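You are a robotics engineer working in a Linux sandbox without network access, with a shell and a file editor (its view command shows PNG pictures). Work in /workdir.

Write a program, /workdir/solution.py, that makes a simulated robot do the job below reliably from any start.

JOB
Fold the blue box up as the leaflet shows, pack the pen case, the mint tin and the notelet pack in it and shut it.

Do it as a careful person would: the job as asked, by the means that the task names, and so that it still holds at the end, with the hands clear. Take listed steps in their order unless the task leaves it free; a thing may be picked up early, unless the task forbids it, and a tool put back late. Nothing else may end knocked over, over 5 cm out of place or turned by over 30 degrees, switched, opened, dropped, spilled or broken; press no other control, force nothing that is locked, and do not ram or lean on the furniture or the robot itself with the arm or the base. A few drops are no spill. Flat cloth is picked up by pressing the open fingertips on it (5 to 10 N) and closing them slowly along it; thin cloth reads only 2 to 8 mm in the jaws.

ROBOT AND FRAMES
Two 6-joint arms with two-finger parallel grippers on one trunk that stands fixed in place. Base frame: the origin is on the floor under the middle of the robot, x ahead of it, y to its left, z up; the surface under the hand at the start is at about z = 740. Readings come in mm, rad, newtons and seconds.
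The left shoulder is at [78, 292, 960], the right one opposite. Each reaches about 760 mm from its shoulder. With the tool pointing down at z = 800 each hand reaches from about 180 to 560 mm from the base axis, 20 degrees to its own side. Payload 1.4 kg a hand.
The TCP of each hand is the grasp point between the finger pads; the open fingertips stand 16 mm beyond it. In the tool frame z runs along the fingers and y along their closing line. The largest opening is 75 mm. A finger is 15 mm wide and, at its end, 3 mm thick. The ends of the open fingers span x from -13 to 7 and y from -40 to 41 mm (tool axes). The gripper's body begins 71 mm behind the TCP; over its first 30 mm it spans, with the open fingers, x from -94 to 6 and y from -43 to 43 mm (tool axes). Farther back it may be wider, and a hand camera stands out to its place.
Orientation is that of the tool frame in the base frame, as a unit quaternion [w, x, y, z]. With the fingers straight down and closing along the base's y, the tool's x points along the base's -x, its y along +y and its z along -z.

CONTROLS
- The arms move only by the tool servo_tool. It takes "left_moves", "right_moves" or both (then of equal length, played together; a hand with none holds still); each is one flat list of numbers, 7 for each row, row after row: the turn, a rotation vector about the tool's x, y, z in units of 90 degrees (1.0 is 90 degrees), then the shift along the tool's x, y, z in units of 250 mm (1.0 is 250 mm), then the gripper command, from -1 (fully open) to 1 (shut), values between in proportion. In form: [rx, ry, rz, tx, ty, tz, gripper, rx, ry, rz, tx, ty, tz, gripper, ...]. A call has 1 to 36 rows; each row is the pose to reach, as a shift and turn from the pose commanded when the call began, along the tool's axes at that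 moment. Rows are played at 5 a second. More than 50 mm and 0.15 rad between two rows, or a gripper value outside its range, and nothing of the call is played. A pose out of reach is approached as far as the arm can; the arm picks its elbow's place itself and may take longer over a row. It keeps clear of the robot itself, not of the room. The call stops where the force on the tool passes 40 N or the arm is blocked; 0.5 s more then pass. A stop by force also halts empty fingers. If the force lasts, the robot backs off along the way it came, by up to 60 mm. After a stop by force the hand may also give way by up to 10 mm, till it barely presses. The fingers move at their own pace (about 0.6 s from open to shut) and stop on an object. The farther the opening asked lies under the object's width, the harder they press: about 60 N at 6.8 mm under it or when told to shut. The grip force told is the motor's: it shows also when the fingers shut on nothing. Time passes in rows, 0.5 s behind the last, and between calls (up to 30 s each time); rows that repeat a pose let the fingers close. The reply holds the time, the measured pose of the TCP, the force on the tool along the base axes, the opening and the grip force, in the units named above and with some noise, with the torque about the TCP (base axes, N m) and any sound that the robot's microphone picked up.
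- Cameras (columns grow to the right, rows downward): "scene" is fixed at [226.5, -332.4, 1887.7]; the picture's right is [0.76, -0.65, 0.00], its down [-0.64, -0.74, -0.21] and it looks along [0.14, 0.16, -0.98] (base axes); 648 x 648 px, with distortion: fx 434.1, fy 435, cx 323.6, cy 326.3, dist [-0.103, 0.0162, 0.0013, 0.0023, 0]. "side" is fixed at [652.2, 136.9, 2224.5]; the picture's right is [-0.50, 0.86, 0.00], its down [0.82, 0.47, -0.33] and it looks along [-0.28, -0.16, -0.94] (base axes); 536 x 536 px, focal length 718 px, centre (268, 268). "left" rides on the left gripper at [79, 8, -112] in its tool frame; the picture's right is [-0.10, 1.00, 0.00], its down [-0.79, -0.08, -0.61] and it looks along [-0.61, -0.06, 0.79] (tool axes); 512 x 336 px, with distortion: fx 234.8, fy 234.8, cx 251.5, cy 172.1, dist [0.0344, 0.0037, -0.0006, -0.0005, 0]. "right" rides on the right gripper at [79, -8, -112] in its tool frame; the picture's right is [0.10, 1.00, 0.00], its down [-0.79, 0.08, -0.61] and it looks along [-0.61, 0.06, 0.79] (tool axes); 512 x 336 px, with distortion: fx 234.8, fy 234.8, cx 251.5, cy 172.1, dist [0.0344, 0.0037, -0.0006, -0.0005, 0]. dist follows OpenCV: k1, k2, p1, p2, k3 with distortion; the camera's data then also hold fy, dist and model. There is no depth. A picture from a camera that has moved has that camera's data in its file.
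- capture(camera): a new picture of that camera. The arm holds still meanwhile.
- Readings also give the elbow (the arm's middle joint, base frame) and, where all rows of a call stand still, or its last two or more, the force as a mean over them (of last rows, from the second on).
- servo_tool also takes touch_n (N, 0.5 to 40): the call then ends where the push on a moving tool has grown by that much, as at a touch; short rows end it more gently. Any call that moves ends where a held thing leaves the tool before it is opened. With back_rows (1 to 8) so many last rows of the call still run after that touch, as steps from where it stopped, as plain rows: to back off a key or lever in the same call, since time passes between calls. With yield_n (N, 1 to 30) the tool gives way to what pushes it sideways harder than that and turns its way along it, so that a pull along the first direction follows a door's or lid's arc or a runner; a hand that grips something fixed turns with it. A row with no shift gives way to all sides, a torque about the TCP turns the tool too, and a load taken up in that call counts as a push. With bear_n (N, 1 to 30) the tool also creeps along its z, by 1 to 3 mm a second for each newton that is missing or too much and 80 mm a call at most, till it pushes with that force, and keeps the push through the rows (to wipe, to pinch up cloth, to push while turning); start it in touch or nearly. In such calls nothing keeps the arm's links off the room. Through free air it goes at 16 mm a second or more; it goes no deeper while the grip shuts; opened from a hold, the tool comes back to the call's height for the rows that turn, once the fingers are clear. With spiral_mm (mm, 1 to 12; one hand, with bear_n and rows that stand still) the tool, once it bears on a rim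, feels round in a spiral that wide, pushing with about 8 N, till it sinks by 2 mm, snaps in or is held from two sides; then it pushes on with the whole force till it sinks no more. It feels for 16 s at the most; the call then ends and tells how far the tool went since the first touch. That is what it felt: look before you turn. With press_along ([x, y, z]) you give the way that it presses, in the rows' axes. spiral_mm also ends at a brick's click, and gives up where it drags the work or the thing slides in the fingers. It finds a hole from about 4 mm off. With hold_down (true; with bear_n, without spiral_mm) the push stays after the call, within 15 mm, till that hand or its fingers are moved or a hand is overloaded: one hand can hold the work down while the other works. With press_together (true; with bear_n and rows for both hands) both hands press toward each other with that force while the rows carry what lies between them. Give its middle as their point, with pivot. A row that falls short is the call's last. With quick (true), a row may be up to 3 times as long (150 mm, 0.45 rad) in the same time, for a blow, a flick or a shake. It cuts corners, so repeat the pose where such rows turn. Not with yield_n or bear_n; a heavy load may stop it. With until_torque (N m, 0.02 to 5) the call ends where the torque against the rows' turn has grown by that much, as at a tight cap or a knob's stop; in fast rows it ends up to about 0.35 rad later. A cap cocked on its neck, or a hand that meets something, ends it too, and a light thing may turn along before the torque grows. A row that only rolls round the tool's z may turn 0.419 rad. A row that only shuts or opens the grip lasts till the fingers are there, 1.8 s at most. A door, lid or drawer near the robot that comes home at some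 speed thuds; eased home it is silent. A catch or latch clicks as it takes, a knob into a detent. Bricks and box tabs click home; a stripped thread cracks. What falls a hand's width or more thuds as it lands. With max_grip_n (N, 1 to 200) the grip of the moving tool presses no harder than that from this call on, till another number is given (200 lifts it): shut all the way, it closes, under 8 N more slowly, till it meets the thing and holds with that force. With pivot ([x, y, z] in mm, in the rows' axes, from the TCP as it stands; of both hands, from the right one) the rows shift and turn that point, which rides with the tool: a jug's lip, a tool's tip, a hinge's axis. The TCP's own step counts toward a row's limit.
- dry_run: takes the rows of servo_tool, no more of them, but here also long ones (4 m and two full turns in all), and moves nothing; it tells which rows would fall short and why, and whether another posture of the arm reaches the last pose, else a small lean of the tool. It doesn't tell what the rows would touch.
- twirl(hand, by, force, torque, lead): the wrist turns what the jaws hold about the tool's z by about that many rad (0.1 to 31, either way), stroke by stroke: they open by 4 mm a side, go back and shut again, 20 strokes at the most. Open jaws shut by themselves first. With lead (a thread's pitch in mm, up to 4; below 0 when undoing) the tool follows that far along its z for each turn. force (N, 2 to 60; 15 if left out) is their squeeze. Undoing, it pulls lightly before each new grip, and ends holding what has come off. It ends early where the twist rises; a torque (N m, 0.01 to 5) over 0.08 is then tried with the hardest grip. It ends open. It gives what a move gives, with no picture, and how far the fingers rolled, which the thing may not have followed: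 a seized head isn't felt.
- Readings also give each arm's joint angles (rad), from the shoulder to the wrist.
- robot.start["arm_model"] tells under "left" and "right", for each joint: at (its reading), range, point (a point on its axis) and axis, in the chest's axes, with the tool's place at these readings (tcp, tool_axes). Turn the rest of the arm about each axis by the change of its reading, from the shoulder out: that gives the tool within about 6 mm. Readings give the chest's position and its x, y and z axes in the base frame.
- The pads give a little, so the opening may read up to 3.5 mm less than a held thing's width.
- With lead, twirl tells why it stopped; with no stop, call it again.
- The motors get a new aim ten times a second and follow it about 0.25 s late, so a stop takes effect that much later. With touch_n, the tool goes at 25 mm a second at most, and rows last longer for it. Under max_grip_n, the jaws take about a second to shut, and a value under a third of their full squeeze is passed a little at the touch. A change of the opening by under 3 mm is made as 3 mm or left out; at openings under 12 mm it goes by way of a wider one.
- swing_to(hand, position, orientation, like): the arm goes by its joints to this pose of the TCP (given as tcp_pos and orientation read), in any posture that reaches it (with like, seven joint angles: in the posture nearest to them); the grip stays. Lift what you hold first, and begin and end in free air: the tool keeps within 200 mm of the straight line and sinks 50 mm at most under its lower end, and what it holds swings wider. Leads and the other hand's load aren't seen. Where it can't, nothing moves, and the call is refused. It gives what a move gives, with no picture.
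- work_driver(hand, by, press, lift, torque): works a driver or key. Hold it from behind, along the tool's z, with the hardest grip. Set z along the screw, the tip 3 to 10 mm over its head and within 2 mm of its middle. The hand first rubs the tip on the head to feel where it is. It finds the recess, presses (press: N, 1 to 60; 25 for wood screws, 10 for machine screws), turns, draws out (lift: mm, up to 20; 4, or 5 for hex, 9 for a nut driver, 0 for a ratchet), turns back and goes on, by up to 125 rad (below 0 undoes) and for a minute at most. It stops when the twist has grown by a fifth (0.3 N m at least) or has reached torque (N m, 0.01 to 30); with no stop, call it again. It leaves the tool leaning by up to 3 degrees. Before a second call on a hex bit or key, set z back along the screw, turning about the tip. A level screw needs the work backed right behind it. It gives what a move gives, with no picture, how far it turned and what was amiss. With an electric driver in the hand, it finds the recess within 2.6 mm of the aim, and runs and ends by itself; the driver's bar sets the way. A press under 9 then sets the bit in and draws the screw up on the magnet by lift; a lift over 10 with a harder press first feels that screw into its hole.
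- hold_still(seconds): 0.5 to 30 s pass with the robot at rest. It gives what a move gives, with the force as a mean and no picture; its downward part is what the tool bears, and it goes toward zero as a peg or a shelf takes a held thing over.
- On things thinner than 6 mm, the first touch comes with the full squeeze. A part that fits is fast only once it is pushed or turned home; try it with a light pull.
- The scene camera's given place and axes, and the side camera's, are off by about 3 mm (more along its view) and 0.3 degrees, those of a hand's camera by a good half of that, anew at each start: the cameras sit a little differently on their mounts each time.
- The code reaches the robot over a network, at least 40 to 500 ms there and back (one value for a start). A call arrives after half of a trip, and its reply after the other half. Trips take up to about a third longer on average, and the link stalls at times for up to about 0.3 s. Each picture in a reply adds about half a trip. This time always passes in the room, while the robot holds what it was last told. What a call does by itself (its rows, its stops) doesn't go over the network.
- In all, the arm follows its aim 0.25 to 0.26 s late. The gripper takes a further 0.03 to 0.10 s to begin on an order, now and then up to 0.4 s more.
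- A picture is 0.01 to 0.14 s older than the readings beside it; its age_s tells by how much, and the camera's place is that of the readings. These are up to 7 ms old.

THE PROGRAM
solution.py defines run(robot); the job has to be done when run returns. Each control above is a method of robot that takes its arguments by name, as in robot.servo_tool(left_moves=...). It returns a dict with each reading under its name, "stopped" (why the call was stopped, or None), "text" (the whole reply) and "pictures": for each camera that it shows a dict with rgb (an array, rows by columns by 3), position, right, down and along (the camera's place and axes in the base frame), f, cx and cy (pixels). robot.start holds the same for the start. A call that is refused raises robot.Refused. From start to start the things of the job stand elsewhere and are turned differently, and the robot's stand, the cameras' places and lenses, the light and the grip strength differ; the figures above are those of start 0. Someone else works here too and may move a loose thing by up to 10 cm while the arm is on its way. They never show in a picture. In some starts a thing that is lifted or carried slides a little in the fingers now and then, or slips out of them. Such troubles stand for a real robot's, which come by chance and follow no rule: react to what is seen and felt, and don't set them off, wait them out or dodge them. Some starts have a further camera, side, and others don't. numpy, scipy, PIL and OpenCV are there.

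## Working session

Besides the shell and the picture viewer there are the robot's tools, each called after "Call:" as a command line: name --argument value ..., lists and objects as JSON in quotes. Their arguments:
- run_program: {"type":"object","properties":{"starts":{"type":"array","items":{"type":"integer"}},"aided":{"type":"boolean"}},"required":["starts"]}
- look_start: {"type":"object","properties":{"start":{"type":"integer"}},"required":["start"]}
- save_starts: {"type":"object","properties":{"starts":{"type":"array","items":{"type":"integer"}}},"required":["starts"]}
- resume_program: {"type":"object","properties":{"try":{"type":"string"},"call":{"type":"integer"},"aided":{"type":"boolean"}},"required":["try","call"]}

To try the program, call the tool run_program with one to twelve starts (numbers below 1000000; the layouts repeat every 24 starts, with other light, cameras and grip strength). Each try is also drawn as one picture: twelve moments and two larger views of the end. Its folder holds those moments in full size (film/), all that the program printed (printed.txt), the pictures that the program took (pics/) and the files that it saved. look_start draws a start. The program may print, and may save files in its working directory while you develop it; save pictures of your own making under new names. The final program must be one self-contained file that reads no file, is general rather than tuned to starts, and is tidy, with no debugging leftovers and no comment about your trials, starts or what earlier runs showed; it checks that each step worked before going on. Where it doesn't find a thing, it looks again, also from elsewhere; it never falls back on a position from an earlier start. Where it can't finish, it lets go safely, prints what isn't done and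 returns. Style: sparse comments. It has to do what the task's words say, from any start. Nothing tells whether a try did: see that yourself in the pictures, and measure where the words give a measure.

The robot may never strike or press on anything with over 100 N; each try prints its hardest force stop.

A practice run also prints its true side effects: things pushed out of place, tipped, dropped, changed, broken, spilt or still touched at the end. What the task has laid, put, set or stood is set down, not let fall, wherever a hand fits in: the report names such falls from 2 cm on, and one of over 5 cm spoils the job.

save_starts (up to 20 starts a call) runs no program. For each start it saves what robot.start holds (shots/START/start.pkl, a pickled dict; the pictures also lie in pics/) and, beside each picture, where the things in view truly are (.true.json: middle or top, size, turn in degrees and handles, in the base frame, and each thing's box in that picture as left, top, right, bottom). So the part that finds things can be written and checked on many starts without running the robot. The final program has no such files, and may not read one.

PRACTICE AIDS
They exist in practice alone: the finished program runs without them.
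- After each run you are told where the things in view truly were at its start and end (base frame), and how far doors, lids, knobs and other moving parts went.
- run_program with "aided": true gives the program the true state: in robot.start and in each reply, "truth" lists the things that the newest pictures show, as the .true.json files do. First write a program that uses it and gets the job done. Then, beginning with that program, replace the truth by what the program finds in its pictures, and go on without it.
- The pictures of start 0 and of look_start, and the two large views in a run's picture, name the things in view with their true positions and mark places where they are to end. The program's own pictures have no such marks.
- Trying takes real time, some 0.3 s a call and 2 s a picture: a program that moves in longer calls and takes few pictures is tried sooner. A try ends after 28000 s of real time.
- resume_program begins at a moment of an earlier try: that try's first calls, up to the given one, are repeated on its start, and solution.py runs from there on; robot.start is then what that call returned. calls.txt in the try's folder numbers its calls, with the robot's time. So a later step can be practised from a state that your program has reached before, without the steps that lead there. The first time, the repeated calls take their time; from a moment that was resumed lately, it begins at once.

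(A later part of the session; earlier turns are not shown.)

```bash
cd /workdir && cat p5.py
```

```text
# ---------------------------------------------------------------- the job

# How far inside the crease the hind finger presses, the opening, the push and the grip.
FLAT_STROKE, RAISED_STROKE = (19, 75, 28, 17), (6, 66, 18, 24)
PUSH_LIMITS = 26, 26, 23, 28, 21, 26, 23, 19


class Job(Bench):
    def __init__(self, robot):
        super().__init__(robot)
        self.open_sides = [1, -1]

    def survey(self):
        views = self.find_box()
        x, y, yaw = self.state['place']
        if not 90 < yaw % 360 < 270:
            self.state.update(mirror=-self.state['mirror'], place=np.array([x, -y, (180 - yaw) % 360]))
        self.front, self.back = ('left', 'right')[::self.state['mirror']]
        self.edge = find_table_edge(self.state, views[1])
        self.calibrate(views[1])

    def lookouts(self, hand, count):
        """Unlike postures from which the hand's camera sees the blank's outline."""
        aims = []
        for side, lean, tilt, u, v, distance in product(range(0, 360, 45), (-25, 10), (-25, 0, 25), (-70, 70),
                                                        (-140, 0, 140, 280), (130, 200)):
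            R = turn(Z, side) @ turn(X, tilt) @ tool(X, lean)
            sight = R @ [-0.5, 0, 0.87]
            if sight[2] * distance < -95:
                aims.append(self.box.aim([u, v, 0] - distance * sight, R, 75, TIP))
        batch = Aim(*stacked(aim[:2] for aim in aims), 75)
        good = np.flatnonzero((self.ease(hand, batch) > 16) & (batch.bulk()[..., 0] > 150).all(1)
                              & (batch.bulk()[..., 1] * SIGN[hand] > -150).all(1))
        q, chosen = batch.joints(hand)[good] * [3, 3, 2, 1, 1, 0.7], [0]
        for _ in range(count):
            chosen.append(norm(q[:, None] - q[chosen[1:] or chosen], axis=2).min(1).argmax())
        return [aims[good[k]] for k in sorted(chosen[1:], key=lambda k: q[k, 5])]

    def calibrate(self, overview):
        """Learn the errors of the joints' readings and of the cameras' mounts from views of the flat blank."""
        views, spread = [overview], {'place': PLACE, ('mount', 'scene'): np.array([3, 3, 6, 0.3, 0.3, 0.3])}
        for hand in SIGN:
            spread['arm', hand] = np.array([0.5, 0.4, 0.5, 3, 1.5, 3, 14, 5, 2])
            spread['mount', hand] = np.array([1.3, 1.3, 1, 0.2, 0.2, 0.2])
            for aim in self.lookouts(hand, 7):
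                with suppress(Failed):
                    self.travel(hand, aim)
                views.append(self.view(hand))
            self.park(hand)
        before, after = [placed(self.state, [view])['place'] for view in (overview, self.view('scene'))]
        if apart(before, after) > 4 or not self.believe(views, spread, scales=COARSE):
            raise Failed('the blank has moved')

    def side_fold(self, s):
        return Fold(('side', s), [(hand, partial(on_side, partial(side_crease, s, camera, v), lean))
                                  for lean in (15, 25, 33, 40) for v in (0, -45, 45) for hand in SIGN for camera in (1, -1)],
                    start=90, end=148, away=70, grip=200)

    def ear_fold(self, s, e):
        return Fold(('ear', s, e), [(self.back if e > 0 else self.front, partial(on_ear, s, e, flip, lean))
                                    for lean in (12, 0, -15, 30) for flip in (1, -1)], start=30, end=150, away=60, grip=30)

    def wing_fold(self, s, angles):
        return Fold(('wing', s), [(self.back, partial(on_wing, s, lean, angles)) for lean in (-18, -5, -30)],
                    start=25, end=153, away=92, grip=30)

    def flap_fold(self, angles):
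        return Fold('flap', [(self.back, partial(on_flap, x, lean, angles)) for lean in (15, 30) for x in (10, 40)],
                    start=10, end=135, away=55, grip=30)

    def site(self, favourite, folds, angles):
        """A place for the box near the favourite one, on the table and with all these folds in reach."""
        shifts = np.array(list(product(range(-60, 61, 10), range(-40, 41, 10), range(-12, 13, 4))))
        boxes = stacked(map(self.at, favourite + shifts))
        outline = np.stack([boxes.point(p) for p in corners(HOME, angles)], 1)
        ease = [np.max([self.ease(hand, *stages(fold, boxes, pose)) for hand, pose in fold.ways], 0) for fold in folds]
        ease += [self.room(outline) / 2, (boxes.origin[:, 0] - self.edge - 75) / 2]
        return favourite + shifts[np.argmax(np.min(ease, 0).clip(max=8) - apart(shifts, 0) / 30)]

    def plan(self):
        tray = {**SHUT, 'back': 42, 'lid': 5, 'flap': 0, ('wing', 1): 0, ('wing', -1): 0}
        self.work = self.site([410, 10, 180], [self.side_fold(s) for s in (1, -1)]
                              + [self.ear_fold(s, e) for s in (1, -1) for e in (1, -1)], {})
        self.turned = self.site([440, 110, 150], [self.wing_fold(s, tray) for s in (1, -1)], tray)
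        self.packing = self.site([390, 110, 180], [self.flap_fold(tray)], tray)
        sweeps = (self.state['place'], {}), (self.work + [0, 45, 0], {}), (self.turned, SHUT), (self.packing, SHUT)
        used = np.any([drawn(to_cells(along_edges(corners(self.at(place), angles))), MAP.shape[:2])
                       for end, angles in sweeps for place in np.linspace(self.work, end, 8)], 0)
        self.free = cv2.distanceTransform(np.uint8(~used), cv2.DIST_L2, 5) * CELL
        self.items = {name: self.locate(name) for name in ITEMS}
        table = [*self.ends, *[item.origin[1] + rim for item in self.items.values() for rim in (-125, 125)]]
        self.ends = min(table), max(table)

    def make_room(self, name):
        """Set the item aside if it lies where the box or the hands will go."""
        def gaps(item):
            centres, radius = np.array([item.point(ball[:3]) for ball in balls_of(name)]), balls_of(name)[0, 3]
            others = [other.point(balls_of(key)[:, :3]) for key, other in self.items.items() if key != name]
            return [gap.min(0) - radius for gap in (sample(self.free, to_cells(centres)), centres[..., 0] - self.edge,
                                                    cKDTree(np.concatenate(others)).query(centres)[0] - 30,
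                                                    self.room(centres[..., None, :]))]

        item = self.items[name] = self.items.get(name) or self.locate(name)
        hand = 'left' if item.origin[1] > 0 else 'right'
        if gaps(item)[0] > 15 and self.grasp_ease(hand, (0, 15), item) > 8:
            return
        spots = stacked(standing(x, y, yaw, 1) for x in range(220, 620, 20) for yaw in range(0, 180, 30)
                        for y in SIGN[hand] * np.arange(100, 461, 20))
        hand, grasp = self.pick(name)
        ease = [3 * self.grasp_ease(hand, way, spots) for way in (grasp, (0, 15))]
        k = np.argmax(np.min(gaps(spots) + ease, 0).clip(max=36) - norm(spots.origin - item.origin, axis=1) / 40)
        self.put(name, hand, grasp, lambda box: Frame(spots.origin[k], spots.R[k]), 20)

    def hook(self, hand, crease, inset, opening, press, grip, limit, seconds):
        """Press one finger on the card, catch its edge with the other, and rock the hand to lift that edge.

        Returns the opening at which the jaws held the card. Once it is pinched, they keep it.
        """
        def rock(tilt, width, push=0, height=0):
            return tip(crease(self.box), complex(inset, 2 + height), -tilt, width, HIND_FINGER, (0.18 - 1j) * push)

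        self.go(hand, rock(-4, opening, height=11), step=25, max_grip_n=grip)
        self.settle(hand)
        try:
            self.go(hand, rock(-4, opening), rock(-4, opening, press), step=6)
            press *= limit / max(self.reply[hand + '_force'][2], limit)
            self.go(hand, rock(-4, WALL + inset, press).but(width=0), rest=3)
            self.go(hand, rock(7, self.width(hand) - 2, press).but(width=0), rock(33, self.width(hand) - 10, 0.8 * press).but(width=0),
                    swing=6, max_grip_n=23)
            self.wait(seconds)
            held = self.width(hand)
            if not 0.8 < held < 8:
                self.go(hand, rock(33, held, 10).but(width=0), rock(30, 75, 10), rock(28, 75, height=3), rock(10, 75, height=30))
            return held
        except Failed:
            self.go(hand, self.aim[hand].but(40 * Z, force=ZERO), step=15)
            self.let_go(hand, 75, 0)
            return 0

    def hover(self, crease, box):
        return tip(crease(box), 19 + 70j, 0, 75, HIND_FINGER)

    def draw_nearer(self):
        hand = 'left' if self.box.point(60 * Y)[1] > 0 else 'right'
        self.park(*SIGN)
        self.hold_down(hand, 60, 14)
        self.go(hand, self.aim[hand].but((self.at(self.work).origin - self.box.origin).clip(-90, 90)), step=10)
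        self.release(hand)

    def lift_side(self):
        ways = [(hand, partial(side_crease, s, camera, v)) for s in self.open_sides for v in (0, -30, 30, -60, 60, -75, 75)
                for hand in SIGN for camera in (1, -1)]
        try:
            hand, crease = self.choose(ways, lambda crease: [self.hover(crease, self.box)] + [
                tip(crease(self.box), 19, tilt, 65, HIND_FINGER) for tilt in (5, -38)], least=4)
        except Failed:
            self.draw_nearer()
            raise
        name = 'side', crease.args[0]
        self.state.setdefault(name, 0)
        self.park(OTHER[hand])
        for limit in PUSH_LIMITS:
            self.approach(hand, partial(self.hover, crease), [name])
            held = self.hook(hand, crease, *(FLAT_STROKE if self.state[name] < 12 else RAISED_STROKE), limit, seconds=3)
            if 0.8 < held < 8:
                break
            self.state[name] = min(self.state[name] + (15 if held > 8 else 5), 40)
        else:
            raise Failed('its edge does not come up')
        self.state[name] = 68
        self.go(hand, on_side(crease, 15, self.box, 122, -9))
        self.wait(4)
        self.check_grip(hand, CARD)
        self.go(hand, on_side(crease, 15, self.box, 92, -9))
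        self.let_go(hand, opening=44, away=80)
        self.confirm(hand, name)
        return name[1]

    def bring_blank(self):
        ways = [way for s in (1, -1) if self.state.get(('side', s), 0) > 50 for way in self.side_fold(s).ways]
        for _ in range(4):
            start = self.state['place']
            if apart(self.work, start) < 14:
                return
            for share in 1, 0.7, 0.4:
                places = np.linspace(start, start + share * (self.work - start), 3)
                with suppress(Failed):
                    hand, pose = self.choose(ways, lambda pose: [pose(self.at(p), away=a) for p in places for a in (0, 70)])
                    break
            else:
                break
            self.park(OTHER[hand])
            self.straddle(hand, pose, 70, 200, loose=[('side', 1), ('side', -1)])
            self.pinch(hand, pose(self.box))
            self.drag(hand, pose, places[-1])
            self.let_go(hand, opening=44)
            self.look(hand)
        raise Failed('it does not get there')

    def crease(self, fold, loose=()):
        """Pinch a panel and hold it folded so far that it springs back to about a right angle."""
        def around(box, away=0):
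            return pose(box, start, away).but(point=pose(box, angle, away).point)

        hand, pose = self.choose(fold.ways, partial(stages, fold, self.box))
        if not self.aim[OTHER[hand]].force.any():
            self.park(OTHER[hand])
        angle = self.state.setdefault(fold.panel, 0)
        start, rest = max(fold.start, angle), 0.68 * fold.end - 14.5
        self.straddle(hand, around, fold.away, fold.grip, loose=loose)
        self.pinch(hand, pose(self.box, start))
        self.state[fold.panel] = max(angle, rest / 2)
        self.go(hand, *[pose(self.box, angle) for angle in np.linspace(start, fold.end, 7)], step=20, swing=7)
        self.wait(8)
        self.check_grip(hand, CARD)
        self.state[fold.panel] = rest
        self.go(hand, *[pose(self.box, angle) for angle in np.linspace(fold.end, rest, 4)],
                pose(self.box, rest).but(width=26), step=20, rest=2)
        self.go(hand, pose(self.box, rest, fold.away).but(width=26), step=25)
        self.confirm(hand, fold.panel)

    def fold_side(self):
        lifted = [s for s in self.open_sides if self.state.get(('side', s), 0) > 50]
        if len(self.open_sides) == 1:
            self.bring_blank()
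        s = lifted[0] if lifted else self.lift_side()
        self.bring_blank()
        self.state.update({('ear', s, e): -6 for e in (1, -1)})
        self.crease(self.side_fold(s), [('side', s)])
        self.open_sides.remove(s)

    def fold_ear(self, s, e):
        hand = self.back if e > 0 else self.front
        self.release(hand)
        if not self.aim[OTHER[hand]].force.any():
            self.park(hand)
        self.hold_down(OTHER[hand], -e * 120, 15)
        self.crease(self.ear_fold(s, e))

    def lift_front(self):
        self.release(self.back)
        self.park(self.back)
        self.state.setdefault('inner', 0)
        for limit in PUSH_LIMITS:
            self.approach(self.front, partial(self.hover, top_crease), ['inner'])
            if self.state['inner'] > 7:
                return
            self.hook(self.front, top_crease, *FLAT_STROKE, limit, seconds=4)
            self.state['inner'] = 8
        raise Failed('its edge does not come up')

    def push_front(self, angle, place, tilt, width, force=0):
        return tip(self.box, FRONT - (place + 1.5j) * arc(-angle), tilt, width, FORE_FINGER, 1j * force * arc(-angle))

    def raise_front(self):
        """Scoop the wall up, and break the crease of its top while the jaws keep the next crease straight."""
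        def scoop(box, place):
            return tip(box, place, 50, 40, FORE_FINGER)

        def clamp(angle, tilt, push=0):
            return tip(self.box, FRONT - (WALL - 2) * arc(-angle) + 3j * (angle < 50), tilt, push=push)

        hand = self.front
        self.travel(hand, scoop(self.box, -208 + 60j))
        self.hold_down(self.back, 55, 22)
        self.approach(hand, partial(scoop, place=-208 + 60j))
        self.go(hand, scoop(self.box, -208 + 12j), step=20)
        self.settle(hand)
        self.go(hand, scoop(self.box, -205 + 4.5j), scoop(self.box, -182 + 4.5j), *[self.push_front(*row) for row in (
            (15, 66, 50, 40, 2), (38, 64, 50, 40, 3), (65, 62, 25, 40, 3), (88, 56, 2, 40, 3))], step=8)
        self.state.update(front=45)
        self.go(hand, self.push_front(88, 46, 2, 24, 2), step=8, max_grip_n=45)
        self.go(hand, clamp(87, 2).but(width=12))
        self.settle(hand)
        self.go(hand, clamp(87, 2).but(width=12), clamp(87, 2), rest=2)
        self.check_grip(hand, CARD)
        self.go(hand, clamp(70, 10, -2j), clamp(55, 15, -4j), clamp(40, 8, -1 - 8j), clamp(25, 0, -2 - 10j),
                clamp(20, -25, -2 - 10j), step=8, swing=4)
        self.wait(6)
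        self.check_grip(hand, CARD)
        self.go(hand, clamp(36, 2), clamp(36, 2).but(width=40), step=10, rest=2)
        self.state.update(front=31, top=52, inner=12)
        self.go(hand, clamp(36, 2).but(80 * Z, width=40), step=25)

    def roll_front(self):
        """Push the wall up against the ears, roll its inner part down over them, and stroke its tabs into their slots."""
        def roll(height, tilt, width, push, y=-93):
            return tip(self.box, complex(y, height), tilt, width, FORE_FINGER, push)

        hand = self.front
        self.hold_down(self.back, 55, 22)
        self.approach(hand, lambda box: tip(box, -185 + 70j, 50, 44, FORE_FINGER))
        self.go(hand, roll(22, 56, 44, 0, -176), step=20, max_grip_n=200)
        self.settle(hand)
        self.go(hand, roll(19, 56, 44, 0, -157), roll(28, 56, 44, 2, -129), roll(28, 56, 44, 5 - 2j), step=10)
        self.go(hand, *[roll(*row) for row in (
            (32, 40, 38, 5 - 5j), (34, 22, 35, 4 - 8j), (33, 0, 30, 4 - 8j), (24, 0, 30, 4 - 8j), (16, 0, 28, 3 - 8j),
            (8, 0, 28, 2 - 8j))], step=5, swing=5, rest=1)
        for away, grip in (-13, 10), (-9, 10), (-9, 8), (-12, 13):
            self.go(hand, on_front(self.box, away), rest=4, max_grip_n=200)
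            self.go(hand, on_front(self.box, -17).but(force=-12 * Z), step=2, rest=2, max_grip_n=grip)
            self.go(hand, on_front(self.box, -13).but(width=24), on_front(self.box, -4).but(width=24), rest=1)
            if self.clicks:
                break
        self.go(hand, on_front(self.box, 70).but(width=30), step=20)
        if not self.clicks:
            raise Failed('the tabs do not click')
        self.state.update(front=90, top=80, inner=100)

    def lock_front(self):
        def press(camera, box, height, force=0):
            return box.aim([0, -88 - 0.15 * force * camera, height], tool(camera * Y), 0, TIP, -force * Z)

        self.release(self.back)
        self.park(self.back)
        hand, pose = self.choose([(self.front, partial(press, camera)) for camera in (-1, 1)], lambda pose: [pose(self.box, 51)])
        self.approach(hand, partial(pose, height=90))
        self.go(hand, pose(self.box, 58), step=15)
        self.settle(hand)
        self.go(hand, pose(self.box, 53), pose(self.box, 51, 8), pose(self.box, 51, 16), pose(self.box, 51, 24), step=4)
        if abs(self.lag(hand)[2] + 4) > 7:
            raise Failed('the wall does not stand')
        self.release(hand)
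        self.state.update(top=88, inner=92)

    def raise_back(self):
        """Tip the tray to get a finger under the lid, and hold the back wall up with it."""
        hand = self.back
        self.hold_tray()
        self.drag(self.front, on_front, self.packing)
        self.look(self.front)
        box = self.box.child(-30 * X, np.eye(3))
        self.state.setdefault('back', 0)
        self.travel(hand, tip(box, 405 + 150j, -50, 75, HIND_FINGER))
        self.go(self.front, on_front(self.box.hinged(-93 * Y, X, 15)), swing=3, carrying=True)
        self.go(hand, tip(box, 405 + 66j, -50, 75, HIND_FINGER), under_lid(box, 18, 0, 170, -50, 75), step=25)
        self.go(self.front, on_front(self.box).but(force=-4 * Z), swing=3)
        self.go(hand, *[under_lid(box, back, lid, 165, tilt, 75) for back, lid, tilt in (
            (35, 5, -50), (60, 10, -45), (80, 10, -40), (90, 22, -30))], step=25)
        self.wait(8)
        self.state.update(back=42, lid=5)
        self.go(hand, *[under_lid(box, back, 0, place, -42, 75) for back, place in (
            (92, 165), (70, 165), (48, 165), (34, 170), (34, 245))], step=25)
        self.travel(hand, tip(box, 340 + 210j, -25, 50))
        self.look(hand, ['back', 'lid'])
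        if self.state['back'] < 25:
            raise Failed('the lid stays flat')

    def bring_tray(self, goal):
        self.hold_tray()
        if apart(goal, self.state['place']) > 14:
            self.drag(self.front, on_front, goal)
            self.hold_tray()

    def fold_wing(self, s):
        self.bring_tray(self.turned)
        self.crease(self.wing_fold(s, self.state), ['back'])

    def fold_flap(self):
        self.travel(self.back, tip(self.at(self.packing), 340 + 210j, -25, 50))
        self.bring_tray(self.packing)
        self.crease(self.flap_fold(self.state), ['back'])
        self.park(self.back)
        self.release(self.front)

    def pack(self, name):
        def slot(box):
            u, v, yaw = SLOTS[name]
            return box.child([u, 3 + v * self.state['mirror'], CARD], turn(Z, yaw) * [1, self.state['mirror'], 1])

        self.put(name, *self.pick(name, slot(self.box)), slot, 68)

    def check_contents(self):
        self.park(*SIGN)
        for name in ITEMS:
            item, error = find_item(self.state, self.view('scene'), name)
            if error < 14 and abs(self.box.local(item.origin)).max() > 90:
                self.items[name] = item
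                self.pack(name)

    def tuck_flap(self):
        """Tip the lid over; with a finger behind the box, bend the flap in and lower the lid."""
        def stop(place, tilt, width):
            return tip(self.box, place, tilt, width, FORE_FINGER, 1)

        def behind(place, force=0):
            return tip(self.box, place, -45, push=-force, x=-20)

        front, back = self.front, self.back
        self.travel(back, tip(self.box, 340 + 210j, -25))
        self.hold_tray()
        self.look(back, ['back'])
        self.go(back, *[under_lid(self.box, *row) for row in (
            (30, 7, 225, -35), (10, 4, 205, -45), (12, 4, 165, -58), (38, 7, 157, -58), (60, 10, 150, -55),
            (80, 12, 140, -50, 0, 1), (90, 15, 130, -45, 0, 2), (90, 32, 120, -45, 0, 2))], step=22)
        self.go(front, stop(-93 + 22j, 0, 18), stop(-93 + 22j, 0, 18), stop(-93 + 40j, 10, 20), stop(-93 + 42j, 50, 20), step=10)
        self.go(back, under_lid(self.box, 90, 45, 116, -40, 0, 2), under_lid(self.box, 90, 60, 113, -40, 0, 2), step=12)
        self.state.update(back=90, lid=59)
        if self.lag(back)[2] > 9:
            raise Failed('a wing catches on a side')
        self.go(front, stop(-135 + 50j, 50, 30), stop(-150 + 120j, 40, 70), step=18)
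        self.look(front, ['lid'])
        self.go(front, astride(self.box, 52, 50, 25, 36), astride(self.box, 66, 60, 25, 32, -2j), step=15)
        self.go(back, under_lid(self.box, 90, 45, 110, -40), behind(125 + 110j), behind(115 + 30j), behind(96 + 30j, 1), step=20)
        self.move({front: [astride(self.box, 68, 108, 25, 27, 4)], back: [behind(95 + 30j, 3)]}, step=5, swing=4, rest=2)
        self.go(front, astride(self.box, 82, 105, 25, 27, 4 - 3j), step=5)
        self.move({front: [astride(self.box, 83, 60, 25, 10, -4j)], back: [behind(95 + 30j, 1)]}, step=5, swing=4)

    def shut(self):
        if self.state['back'] + self.state['lid'] < 160:
            self.tuck_flap()
        else:
            self.approach(self.front, lambda box: astride(box, 90, 0, 15, -10).but(80 * Z), ['lid'])
        self.go(self.front, astride(self.box, 90, 0, 15, -10, -12j), step=5)
        self.wait(8)
        self.state.update(SHUT)
        self.release(self.front)
        self.release(self.back)
        self.look(self.front, ['lid'])
        if self.state['lid'] < 85:
            raise Failed('the lid stands open')

    def steps(self):
        return [('find the box', self.survey), ('find the things', self.plan),
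                *[(f'set the {name} aside', partial(self.make_room, name)) for name in ITEMS],
                ('fold a side up', self.fold_side), ('fold the other side up', self.fold_side),
                *[('fold an ear in', partial(self.fold_ear, s, e)) for e in (1, -1) for s in (1, -1)],
                ('lift the front wall', self.lift_front), ('fold the front wall up', self.raise_front),
                ('fold the inner wall down', self.roll_front), ('lock the front wall', self.lock_front),
                ('fold the back wall up', self.raise_back),
                *[('fold a wing in', partial(self.fold_wing, s)) for s in (1, -1)], ('fold the flap in', self.fold_flap),
                *[(f'pack the {name}', partial(self.pack, name)) for name in ITEMS],
                ('check the contents', self.check_contents), ('shut the lid', self.shut)]

    def attempt(self, step):
        for _ in range(3):
            try:
                return step()
            except Failed:
                self.withdraw()
                self.find_box()
        step()


def run(robot):
    job = Job(robot)
    steps = job.steps()
    for k, (what, step) in enumerate(steps):
        try:
            job.attempt(step)
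        except Failed as trouble:
            job.withdraw()
            print(f'Could not {what}: {trouble}. Not done:', ', '.join(name for name, _ in steps[k:]))
            return
    job.park(*SIGN)
```

```bash
cd /workdir && cat p1.py && cat dv.py && cat mk.sh sm.sh lg.sh
```

```text
import re
from collections import namedtuple
from contextlib import suppress
from functools import partial
from itertools import product

import cv2
import numpy as np
from scipy.ndimage import map_coordinates
from scipy.spatial import cKDTree
from scipy.spatial.transform import Rotation

rad, deg, norm = np.radians, np.degrees, np.linalg.norm
X, Y, Z = np.eye(3)
ZERO = np.zeros(3)
TABLE = 740.0


class Failed(Exception):
    pass


def unit(v):
    return v / np.maximum(norm(v, axis=-1, keepdims=True), 1e-9)


def rotation(vector):
    return cv2.Rodrigues(np.array(vector, float))[0]


def turn(axis, degrees):
    return rotation(axis * rad(degrees))


def rotvec(R):
    v = np.array([R[2, 1] - R[1, 2], R[0, 2] - R[2, 0], R[1, 0] - R[0, 1]]) / 2
    if np.trace(R) < -0.9:
        return cv2.Rodrigues(np.ascontiguousarray(R))[0].ravel()
    return unit(v) * np.arctan2(norm(v), (np.trace(R) - 1) / 2)


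# ---------------------------------------------------------------- arms

SIGN = {'left': 1, 'right': -1}
OTHER = {'left': 'right', 'right': 'left'}
LOW = np.array([-2.583, -0.87, 0.49, -1.536, 0.035, -2.059])
HIGH = np.array([3.019, 2.059, 3.054, 1.536, 3.107, 2.059])
UPPER, FORE, BEND, WRIST = 264.0, 252.24, 0.24017, 74.0
TOOL = np.array([44.0, 0, 166.3])
TIP, PAD = np.array([0, 0, 16.0]), np.array([6, 0, 16.0])
STIFFNESS = np.array([80, 80, 80, 12, 10, 10]) * 1000.0
SAG = np.array([0, 0.7, 1.5, 3, 0, 3]) / 1000
# Balls (x, y, z, radius in the tool frame) that enclose camera, wrist and gripper.
BULK = np.array([(81, 0, -116, 26), (-44, 0, -166, 48), (-44, 0, -120, 46), (-60, 0, -36, 25), (0, 0, 0, 20)]
                + [(x, y, -85, 22) for x in (-90, 0) for y in (-43, 43)])
WRIST_MOTOR = 22 * np.eye(len(BULK))[1]


def forward(hand, q):
    """TCP, tool axes, and a point and the axis of each joint."""
    s = SIGN[hand]
    heading = rotation(-s * q[0] * Z)
    across = heading[:, 1]
    base = np.array([60, 300.0 * s, 960])
    shoulder = base + 20 * heading[:, 0]
    elbow = shoulder + UPPER * heading @ rotation(q[1] * Y) @ Z
    wrist = elbow + FORE * heading @ rotation((q[1] + q[2] - BEND) * Y) @ Z
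    link = heading @ rotation((q[1] + q[2] + q[3]) * Y)
    centre = wrist + WRIST * link[:, 2]
    R = link @ rotation(-s * (q[4] - np.pi / 2) * X) @ rotation(-s * q[5] * Z)
    points = np.array([base, shoulder, elbow, wrist, centre, centre])
    axes = np.array([-s * Z, across, across, across, -s * link[:, 0], -s * R[:, 2]])
    return centre + R @ TOOL, R, points, axes


def misreading(hand, q, error):
    """What the joints stand beyond their readings: a fixed error, and the sag under the gripper's weight."""
    p, R, points, axes = forward(hand, q)
    return rad(error[:6] - SAG * np.cross(axes, p + R @ [-30, 0, -90] - points)[:, 2])


def true_pose(hand, q, error):
    """The tool's frame, given the errors of the six joints and of the place of the arm's base."""
    p, R = forward(hand, q + misreading(hand, q, error))[:2]
    return Frame(p + error[6:], R)


def inverse(hand, p, R):
    """Joint angles for one pose of the TCP, or for an array of poses."""
    s = SIGN[hand]
    x, y, z = (p - R @ TOOL - [60, 300.0 * s, 960]).T
    heading = np.arctan2(y, x)
    ahead = np.cos(heading) * R.T[:, 0] + np.sin(heading) * R.T[:, 1]
    aside = np.cos(heading) * R.T[2, 1] - np.sin(heading) * R.T[2, 0]
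    pitch = np.arctan2(ahead[2], R.T[2, 2]) % (2 * np.pi)
    front = np.cos(pitch) * ahead - np.sin(pitch) * R.T[:, 2]
    r, z = np.hypot(x, y) - 20 - WRIST * np.sin(pitch), z - WRIST * np.cos(pitch)
    elbow = np.arccos(np.clip((r * r + z * z - UPPER ** 2 - FORE ** 2) / (2 * UPPER * FORE), -1, 1))
    lift = np.arctan2(r, z) - np.arctan2(FORE * np.sin(elbow), UPPER + FORE * np.cos(elbow))
    return np.array([-s * heading, lift, elbow + BEND, pitch - lift - elbow - BEND,
                     np.pi / 2 + s * np.arcsin(np.clip(aside, -1, 1)), s * np.arctan2(front[1], front[0])]).T


def stride(hand, qa, qb):
    """The step between two postures, in rows."""
    (pa, Ra, *_), (pb, Rb, *_) = forward(hand, qa), forward(hand, qb)
    return max(norm(pb - pa) / 35, norm(rotvec(Ra.T @ Rb)) / 0.125)


def margin(q):
    return deg(np.minimum((q - LOW) * [1, 1, 0.5, 1, 1, 1], HIGH - q).min(-1))


def body_gap(centres):
    """How far the balls keep from the robot's shelf and from its mast."""
    d = abs(centres[..., None, :] - [(0, 0, 841), (0, 0, 1200)]) - [(160, 435, 21), (52, 100, 400)]
    return (norm(np.maximum(d, 0), axis=-1).min(-1) - BULK[:, 3]).min(-1)


def tool(camera_side, lean=0):
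    """Fingers down, the camera toward `camera_side`, the wrist leaning to that side."""
    x = unit(camera_side)
    return np.array([x, np.cross(-Z, x), -Z]).T @ turn(Y, -lean)


class Aim(namedtuple('Aim', 'point R width at force', defaults=(TIP, ZERO))):
    """The tool's point `at` is to lie at `point` and push there with `force`."""

    def joints(self, hand):
        return inverse(hand, self.point - self.R @ self.at, self.R)

    def bulk(self):
        return self.point[..., None, :] + (BULK[:, :3] - self.at) @ self.R.swapaxes(-1, -2)

    def ease(self, hand):
        """Room to spare: degrees at the joints' stops, or half the millimetres to the robot and the table."""
        bulk = self.bulk()
        height = (bulk[..., :3, 2] - BULK[:3, 3]).min(-1) - TABLE
        return np.minimum(margin(self.joints(hand)), np.minimum(body_gap(bulk), height) / 2)

    def toward(self, other, t):
        mixed = [a + (b - a) * t for a, b in zip(self, other)]
        return Aim(*mixed)._replace(R=self.R @ rotation(rotvec(self.R.T @ other.R) * t))

    def within_reach(self, hand):
        aim = self
        for _ in range(12):
            q = aim.joints(hand)
            _, R, points, _ = forward(hand, q.clip(LOW + 0.05, HIGH - 0.05))
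            aim = aim.but((points[0] - points[1]) / 2) if q[2] < LOW[2] + 0.2 else aim.but(R=R)
        return aim

    def but(self, shift=0, **changes):
        return self._replace(**{'point': self.point + shift, **changes})


class Frame(namedtuple('Frame', 'origin R')):
    """A place and axes, or an array of them; the axes may be mirrored."""

    def point(self, p):
        return self.origin + np.asarray(p, float) @ self.R.swapaxes(-1, -2)

    def local(self, p):
        return (p - self.origin) @ self.R

    def aim(self, p, R, width, at=PAD, force=ZERO):
        mirror = np.array([1, np.linalg.det(self.R.reshape(-1, 3, 3)[0]).round(), 1])
        return Aim(self.point(p), self.R @ R * mirror, width, at * mirror, self.R @ force)

    def child(self, p, R):
        return Frame(self.point(p), self.R @ R)

    def hinged(self, pivot, axis, degrees):
        T = turn(axis, degrees)
        return self.child(pivot - T @ pivot, T)


HOME = Frame(ZERO, np.eye(3))


def stacked(frames):
    return Frame(*map(np.array, zip(*frames)))

import pickle, builtins, os, glob, traceback, time, sys
np.set_printoptions(precision=1,suppress=True,linewidth=200)
def log(*a):
    with open('log.txt','a') as f: builtins.print(*[round(float(x),1) if isinstance(x,(float,np.floating)) else x for x in a],file=f)
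BASEPIV={'back wall':(0,91.6),'front wall':(0,-91.6),'left side':(-96.5,0),'right side':(96.5,0)}
def short(k): return k if isinstance(k,str) else k[0][0]+''.join('+' if v>0 else '-' for v in k[1:])
class Spy:
    def __init__(s,robot,n=0): s.r=robot; s.n=n; s.start=robot.start; s.Refused=robot.Refused; s.T={}; s.t=0
    def __getattr__(s,k):
        def f(**kw):
            r=getattr(s.r,k)(**kw); s.n+=1; s.t=r.get('time',s.t)
            if k=='capture': s.T.update({t['name']:t for t in r.get('truth',[])})
            else: s.T={}
            if k!='capture':
                x=[l for l in r['text'].split('\n') if l and not l.startswith(('time','left_','right_','chest','head')) and 'joints allow' not in l and 'stops so far' not in l and 'held still' not in l]
                if x: log('  !!',s.n,[l[:150] for l in x])
            return r
        return f
class Dev(Job):
    trace=False; shown={}; tb=None
    def truth(s):
        T=s.robot.T; m=s.state['mirror']; out={}
        if 'blue box' in T:
            A=[(0,0)];B=[T['blue box']['centre'][:2]]
            for n,p in BASEPIV.items():
                if 'blue box '+n in T: A.append(p);B.append(T['blue box '+n]['pivot'][:2])
            A=np.array(A);B=np.array(B);a=A-A.mean(0);b=B-B.mean(0); y=rad(T['blue box']['yaw'])
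            th=np.arctan2((a[:,0]*b[:,1]-a[:,1]*b[:,0]).sum()+3300*np.sin(y),(a*b).sum()+3300*np.cos(y)); o=B.mean(0)-rotation(th*Z)[:2,:2]@A.mean(0)
            out['place']=np.array([o[0],o[1]*m,(deg(th) if m>0 else 180-deg(th))%360]); out['tilt']=T['blue box'].get('tilt',0); s.tb=s.at(out['place'])
        N={'front':'front wall','top':'wall top','inner':'inner wall','back':'back wall','lid':'lid','flap':'lid flap'}
        for k in(1,-1):
            w='right' if k*m>0 else 'left'; N['side',k]=w+' side'; N['wing',k]=w+' lid wing'; N['ear',k,1]=w+' back ear'; N['ear',k,-1]=w+' front ear'
        out.update({k:T['blue box '+n]['now'] for k,n in N.items() if 'blue box '+n in T})
        return out
    def report(s,tag,est=True):
        t=s.truth(); w=[]
        if t:
            for k,v in t.items():
                if k=='place': continue
                e=s.state.get(k,0); bad=est and k!='tilt' and abs(e-v)>4
                if abs(v-s.shown.get(k,0))>1.9 or bad: w.append('%s=%.0f'%(short(k),v)+('(%.0f)'%e if bad else '')); s.shown[k]=v
            log('  ',tag,s.robot.n,t.get('place'),*(['err',s.state['place']-t['place']] if est and 'place' in t else []),*w)
        else:
            for k in PANELS:
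                if abs(s.state.get(k,0)-s.shown.get(k,0))>1.9: s.shown[k]=s.state[k]; w.append('%s~%.0f'%(short(k),s.state[k]))
            log('  ',tag,s.robot.n,s.state['place'],*w)
    def agreement(s,*a):
        s.ag=Job.agreement(s,*a); return s.ag
    def view(s,c):
        p=s.robot.capture(camera=c)['pictures'][c]; j=s.joints(c) if c in SIGN else None
        v=View(c,p,j); v.n=s.robot.n; v.rec=(v.n,c,{**p,'rgb':cv2.imencode('.png',p['rgb'])[1]},j); return v
    def believe(s,views,spread,guess=None,**g):
        with open('looks.pkl','ab') as f: pickle.dump((s.robot.n,dict(guess or s.state),spread,[v.rec for v in views],s.truth()),f)
        ok=Job.believe(s,views,spread,guess,**g); s.report('look %.2f'%s.ag); return ok
    def rep(s,h,tag=''):
        a=s.aim[h]; b=s.tb or s.box; P=s.pose(h)
        log('  ',s.robot.n,tag,h[0],'at',b.local(P.point(a.at)),'lag',s.lag(h)@b.R,'F',np.round(s.reply[h+'_force']@b.R).astype(int),'w',s.width(h),int(s.reply[h+'_gripper_force']))
    def peek(s):
        if AIDED:
            for c in ('side' if 'side' in s.robot.start['pictures'] else 'scene',)+tuple(h for h in SIGN if s.aim[h].point[2]<930): s.robot.capture(camera=c)
            s.report('    true',False)
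    def move(s,paths,**k):
        fr=[f.name for f in traceback.extract_stack()][-3:-1]; who=fr[0] if fr[1]=='go' else fr[1]
        if s.trace and who not in('travel','park','approach','let_go','hold_down','pinch','straddle'):
            n=max(map(len,paths.values()))
            for i in range(n):
                Job.move(s,{h:[p[min(i,len(p)-1)]] for h,p in paths.items()},**{**k,'rest':k.get('rest',0)*(i==n-1)})
                for h in paths: s.rep(h,who)
                s.peek()
        else:
            Job.move(s,paths,**k)
            if who not in('travel','park','approach','let_go'):
                for h in paths: s.rep(h,who)
    def wait(s,seconds):
        Job.wait(s,seconds)
        if traceback.extract_stack()[-2].name=='hook': s.rep(min(SIGN,key=lambda h:s.aim[h].point[2]),'hook')
        if seconds>2.5: s.peek()
    def withdraw(s):
        e=sys.exc_info()[1]
        if e: log('FAILED',s.robot.n,e,[f.name for f in traceback.extract_tb(e.__traceback__)][1:]); s.peek()
        Job.withdraw(s)
_find=find_item
def find_item(state,view,name,level=0):
    it,e=_find(state,view,name,level); t=JOB.robot.T.get(name)
    log('   item',JOB.robot.n,name,view.camera,level,it and it.origin[:2],it and deg(np.arctan2(it.R[1,0],it.R[0,0]))%180,'e',e,*(['true',t['centre'],t['yaw']%180,t['tilt']] if t else []))
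    return it,e
class Mock(Dev):
    def believe(s,views,spread,guess=None,**g):
        if guess:
            import dev; o,th=dev.flatpose(s.robot.r.T); s.state['place']=np.array([*o,deg(th)%360])
        return True
    def view(s,c):
        if c not in s.cache: s.cache[c]=Dev.view(s,c)
        return s.cache[c]
    def check_grip(s,*a): pass
    def draw_nearer(s): Job.draw_nearer(s); s.state['place']=s.state['place']+(s.work-s.state['place']).clip(-80,80)*[1,1,0]; log('  drawn')
    def fold_side(s):
        try: Job.fold_side(s)
        except Failed: Job.fold_side(s)
    def rep(s,*a): pass
    def peek(s): pass
    def lag(s,h): return ZERO
    def hook(s,*a,**k): Job.hook(s,*a,**k); s.clicks=1; return 2
    def locate(s,name): t=s.robot.r.T[name]; s.last=standing(*t['centre'][:2],t['yaw'],1); return s.last
    def pick(s,name,*a): s.last=s.items[name]; return Job.pick(s,name,*a)
    def put(s,name,hand,grasp,spot,away): s.last=spot(s.box); log('  put',name,hand,grasp,s.last.origin[:2]); Job.put(s,name,hand,grasp,spot,away)
    def choose(s,ways,aims,**k):
        h,p=Job.choose(s,ways,aims,**k); e=s.ease(h,*aims(p))
        if e<6: log('  tight',s.step,e,h,[getattr(a,'args',a) for a in p.args if not isinstance(a,dict)])
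        return h,p
    def play(s,rows,o):
        m=min((s.ease(h,a),margin(a.joints(h)),h) for r in rows for h,a in r.items())
        if m[0]<1: log('  LOW',s.step,[f.name for f in traceback.extract_stack()][-6:-3],*m)
        Job.play(s,rows,o)
def run(robot):
    global JOB,AIDED,find_item
    mock=hasattr(robot,'mock') and robot.mock is True; AIDED='truth' in robot.start; first=0; states={}
    if mock:
        j=Mock(Spy(robot)); j.cache={}; find_item=lambda *a:(j.last,0); log('=========',robot.layout)
    elif RESUME:
        first=RESUME[1]; n,d=pickle.load(open('/workdir/runs/%s/states.pkl'%RESUME[0],'rb'))[first]
        j=Dev.__new__(Dev); j.__dict__.update(pickle.loads(d)); j.__dict__.setdefault('ends',(-490,490));j.__dict__.setdefault('laden',None);j.__dict__.setdefault('packing',np.array([390,110,176]));j.__dict__.setdefault('open_sides',[1,-1]); j.robot=Spy(robot,n); j.robot.start={**robot.start,'pictures':j.cams}; AIDED=j.aided
        j.aim={h:Aim(*a) for h,a in j.aim.items()}; j.items={k:Frame(*v) for k,v in j.items.items()}; j.leaflet=Frame(*j.leaflet)
    else: j=Dev(Spy(robot)); j.cams=list(robot.start['pictures']); j.aided=AIDED
    JOB=j; t0=time.time()
    def save(k):
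        d={a:b for a,b in j.__dict__.items() if a not in('robot','tb')}; d['reply']={a:b for a,b in j.reply.items() if a!='pictures'}
        d.update(aim={h:tuple(a) for h,a in j.aim.items()},items={a:tuple(b) for a,b in j.items.items()},leaflet=tuple(j.leaflet))
        states[k]=j.robot.n,pickle.dumps(d); pickle.dump(states,open('states.pkl','wb'))
    try:
        for k,(what,step) in list(enumerate(j.steps()))[first:None if mock else STOP]:
            j.step=k; j.trace=k in TRACE and not mock
            if not mock:
                save(k)
                log('STEP',k,what,'call',j.robot.n,'t',int(j.robot.t),'real',int(time.time()-t0))
            step() if mock or k>=NORETRY else j.attempt(step)
            if k==0 and not mock: log('  calib',*[j.state['arm',h] for h in SIGN])
            if k==1: log('  plan',j.work,j.turned,'edge',j.edge,'leaflet',j.leaflet.origin[:2],j.leaflet_width)
        else:
            if not mock and STOP: save(STOP)
            log('END ok',j.robot.n,'t',int(j.robot.t),'real',int(time.time()-t0))
        j.peek()
        if 'extra' in globals() and not mock: j.trace=False; log('STEP 90 extra'); extra(j)
        if STOP is None: j.park(*SIGN); j.robot.hold_still(seconds=20); j.shown={}; j.peek()
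    except Failed as e: log('GAVE UP',j.step,j.robot.n,e,[f.name for f in traceback.extract_tb(e.__traceback__)][1:]); j.peek()
    except Exception: log('CRASH',j.step,traceback.format_exc()[-700:])
#!/bin/bash
# usage: mk.sh 'STOP=10;TRACE=(15,)'
cd /workdir; cat p1.py p2.py p3.py p4.py p5.py > lib.py; (cat lib.py; echo; echo "STOP=None;RESUME=None;TRACE=();NORETRY=99"; echo "$1"; cat dv.py) > solution.py
#!/bin/bash
# summary of a run number
for d in runs/$1_start*; do echo "== ${d#runs/}"; awk '/^STEP/{s=$2} /^FAILED|^GAVE|^CRASH|^END/{print s": "$0}' $d/log.txt | sed "s/'attempt', //; s/', '/ /g; s/; the commanded pose is now the measured one//" | cut -c1-${2:-170}; grep -q "^END" $d/log.txt && tail -1 $d/log.txt | sed 's/  */ /g'; done
#!/bin/bash
# lg.sh run_start from to : compact log between steps
sed -n "/^STEP $2 /,/^STEP $3 /p" /workdir/runs/$1/log.txt | sed -e 's/  */ /g; s/\[ /[/g; s/ \]/]/g; s/\. / /g; s/\.\]/]/g' | cut -c1-${4:-170}
```

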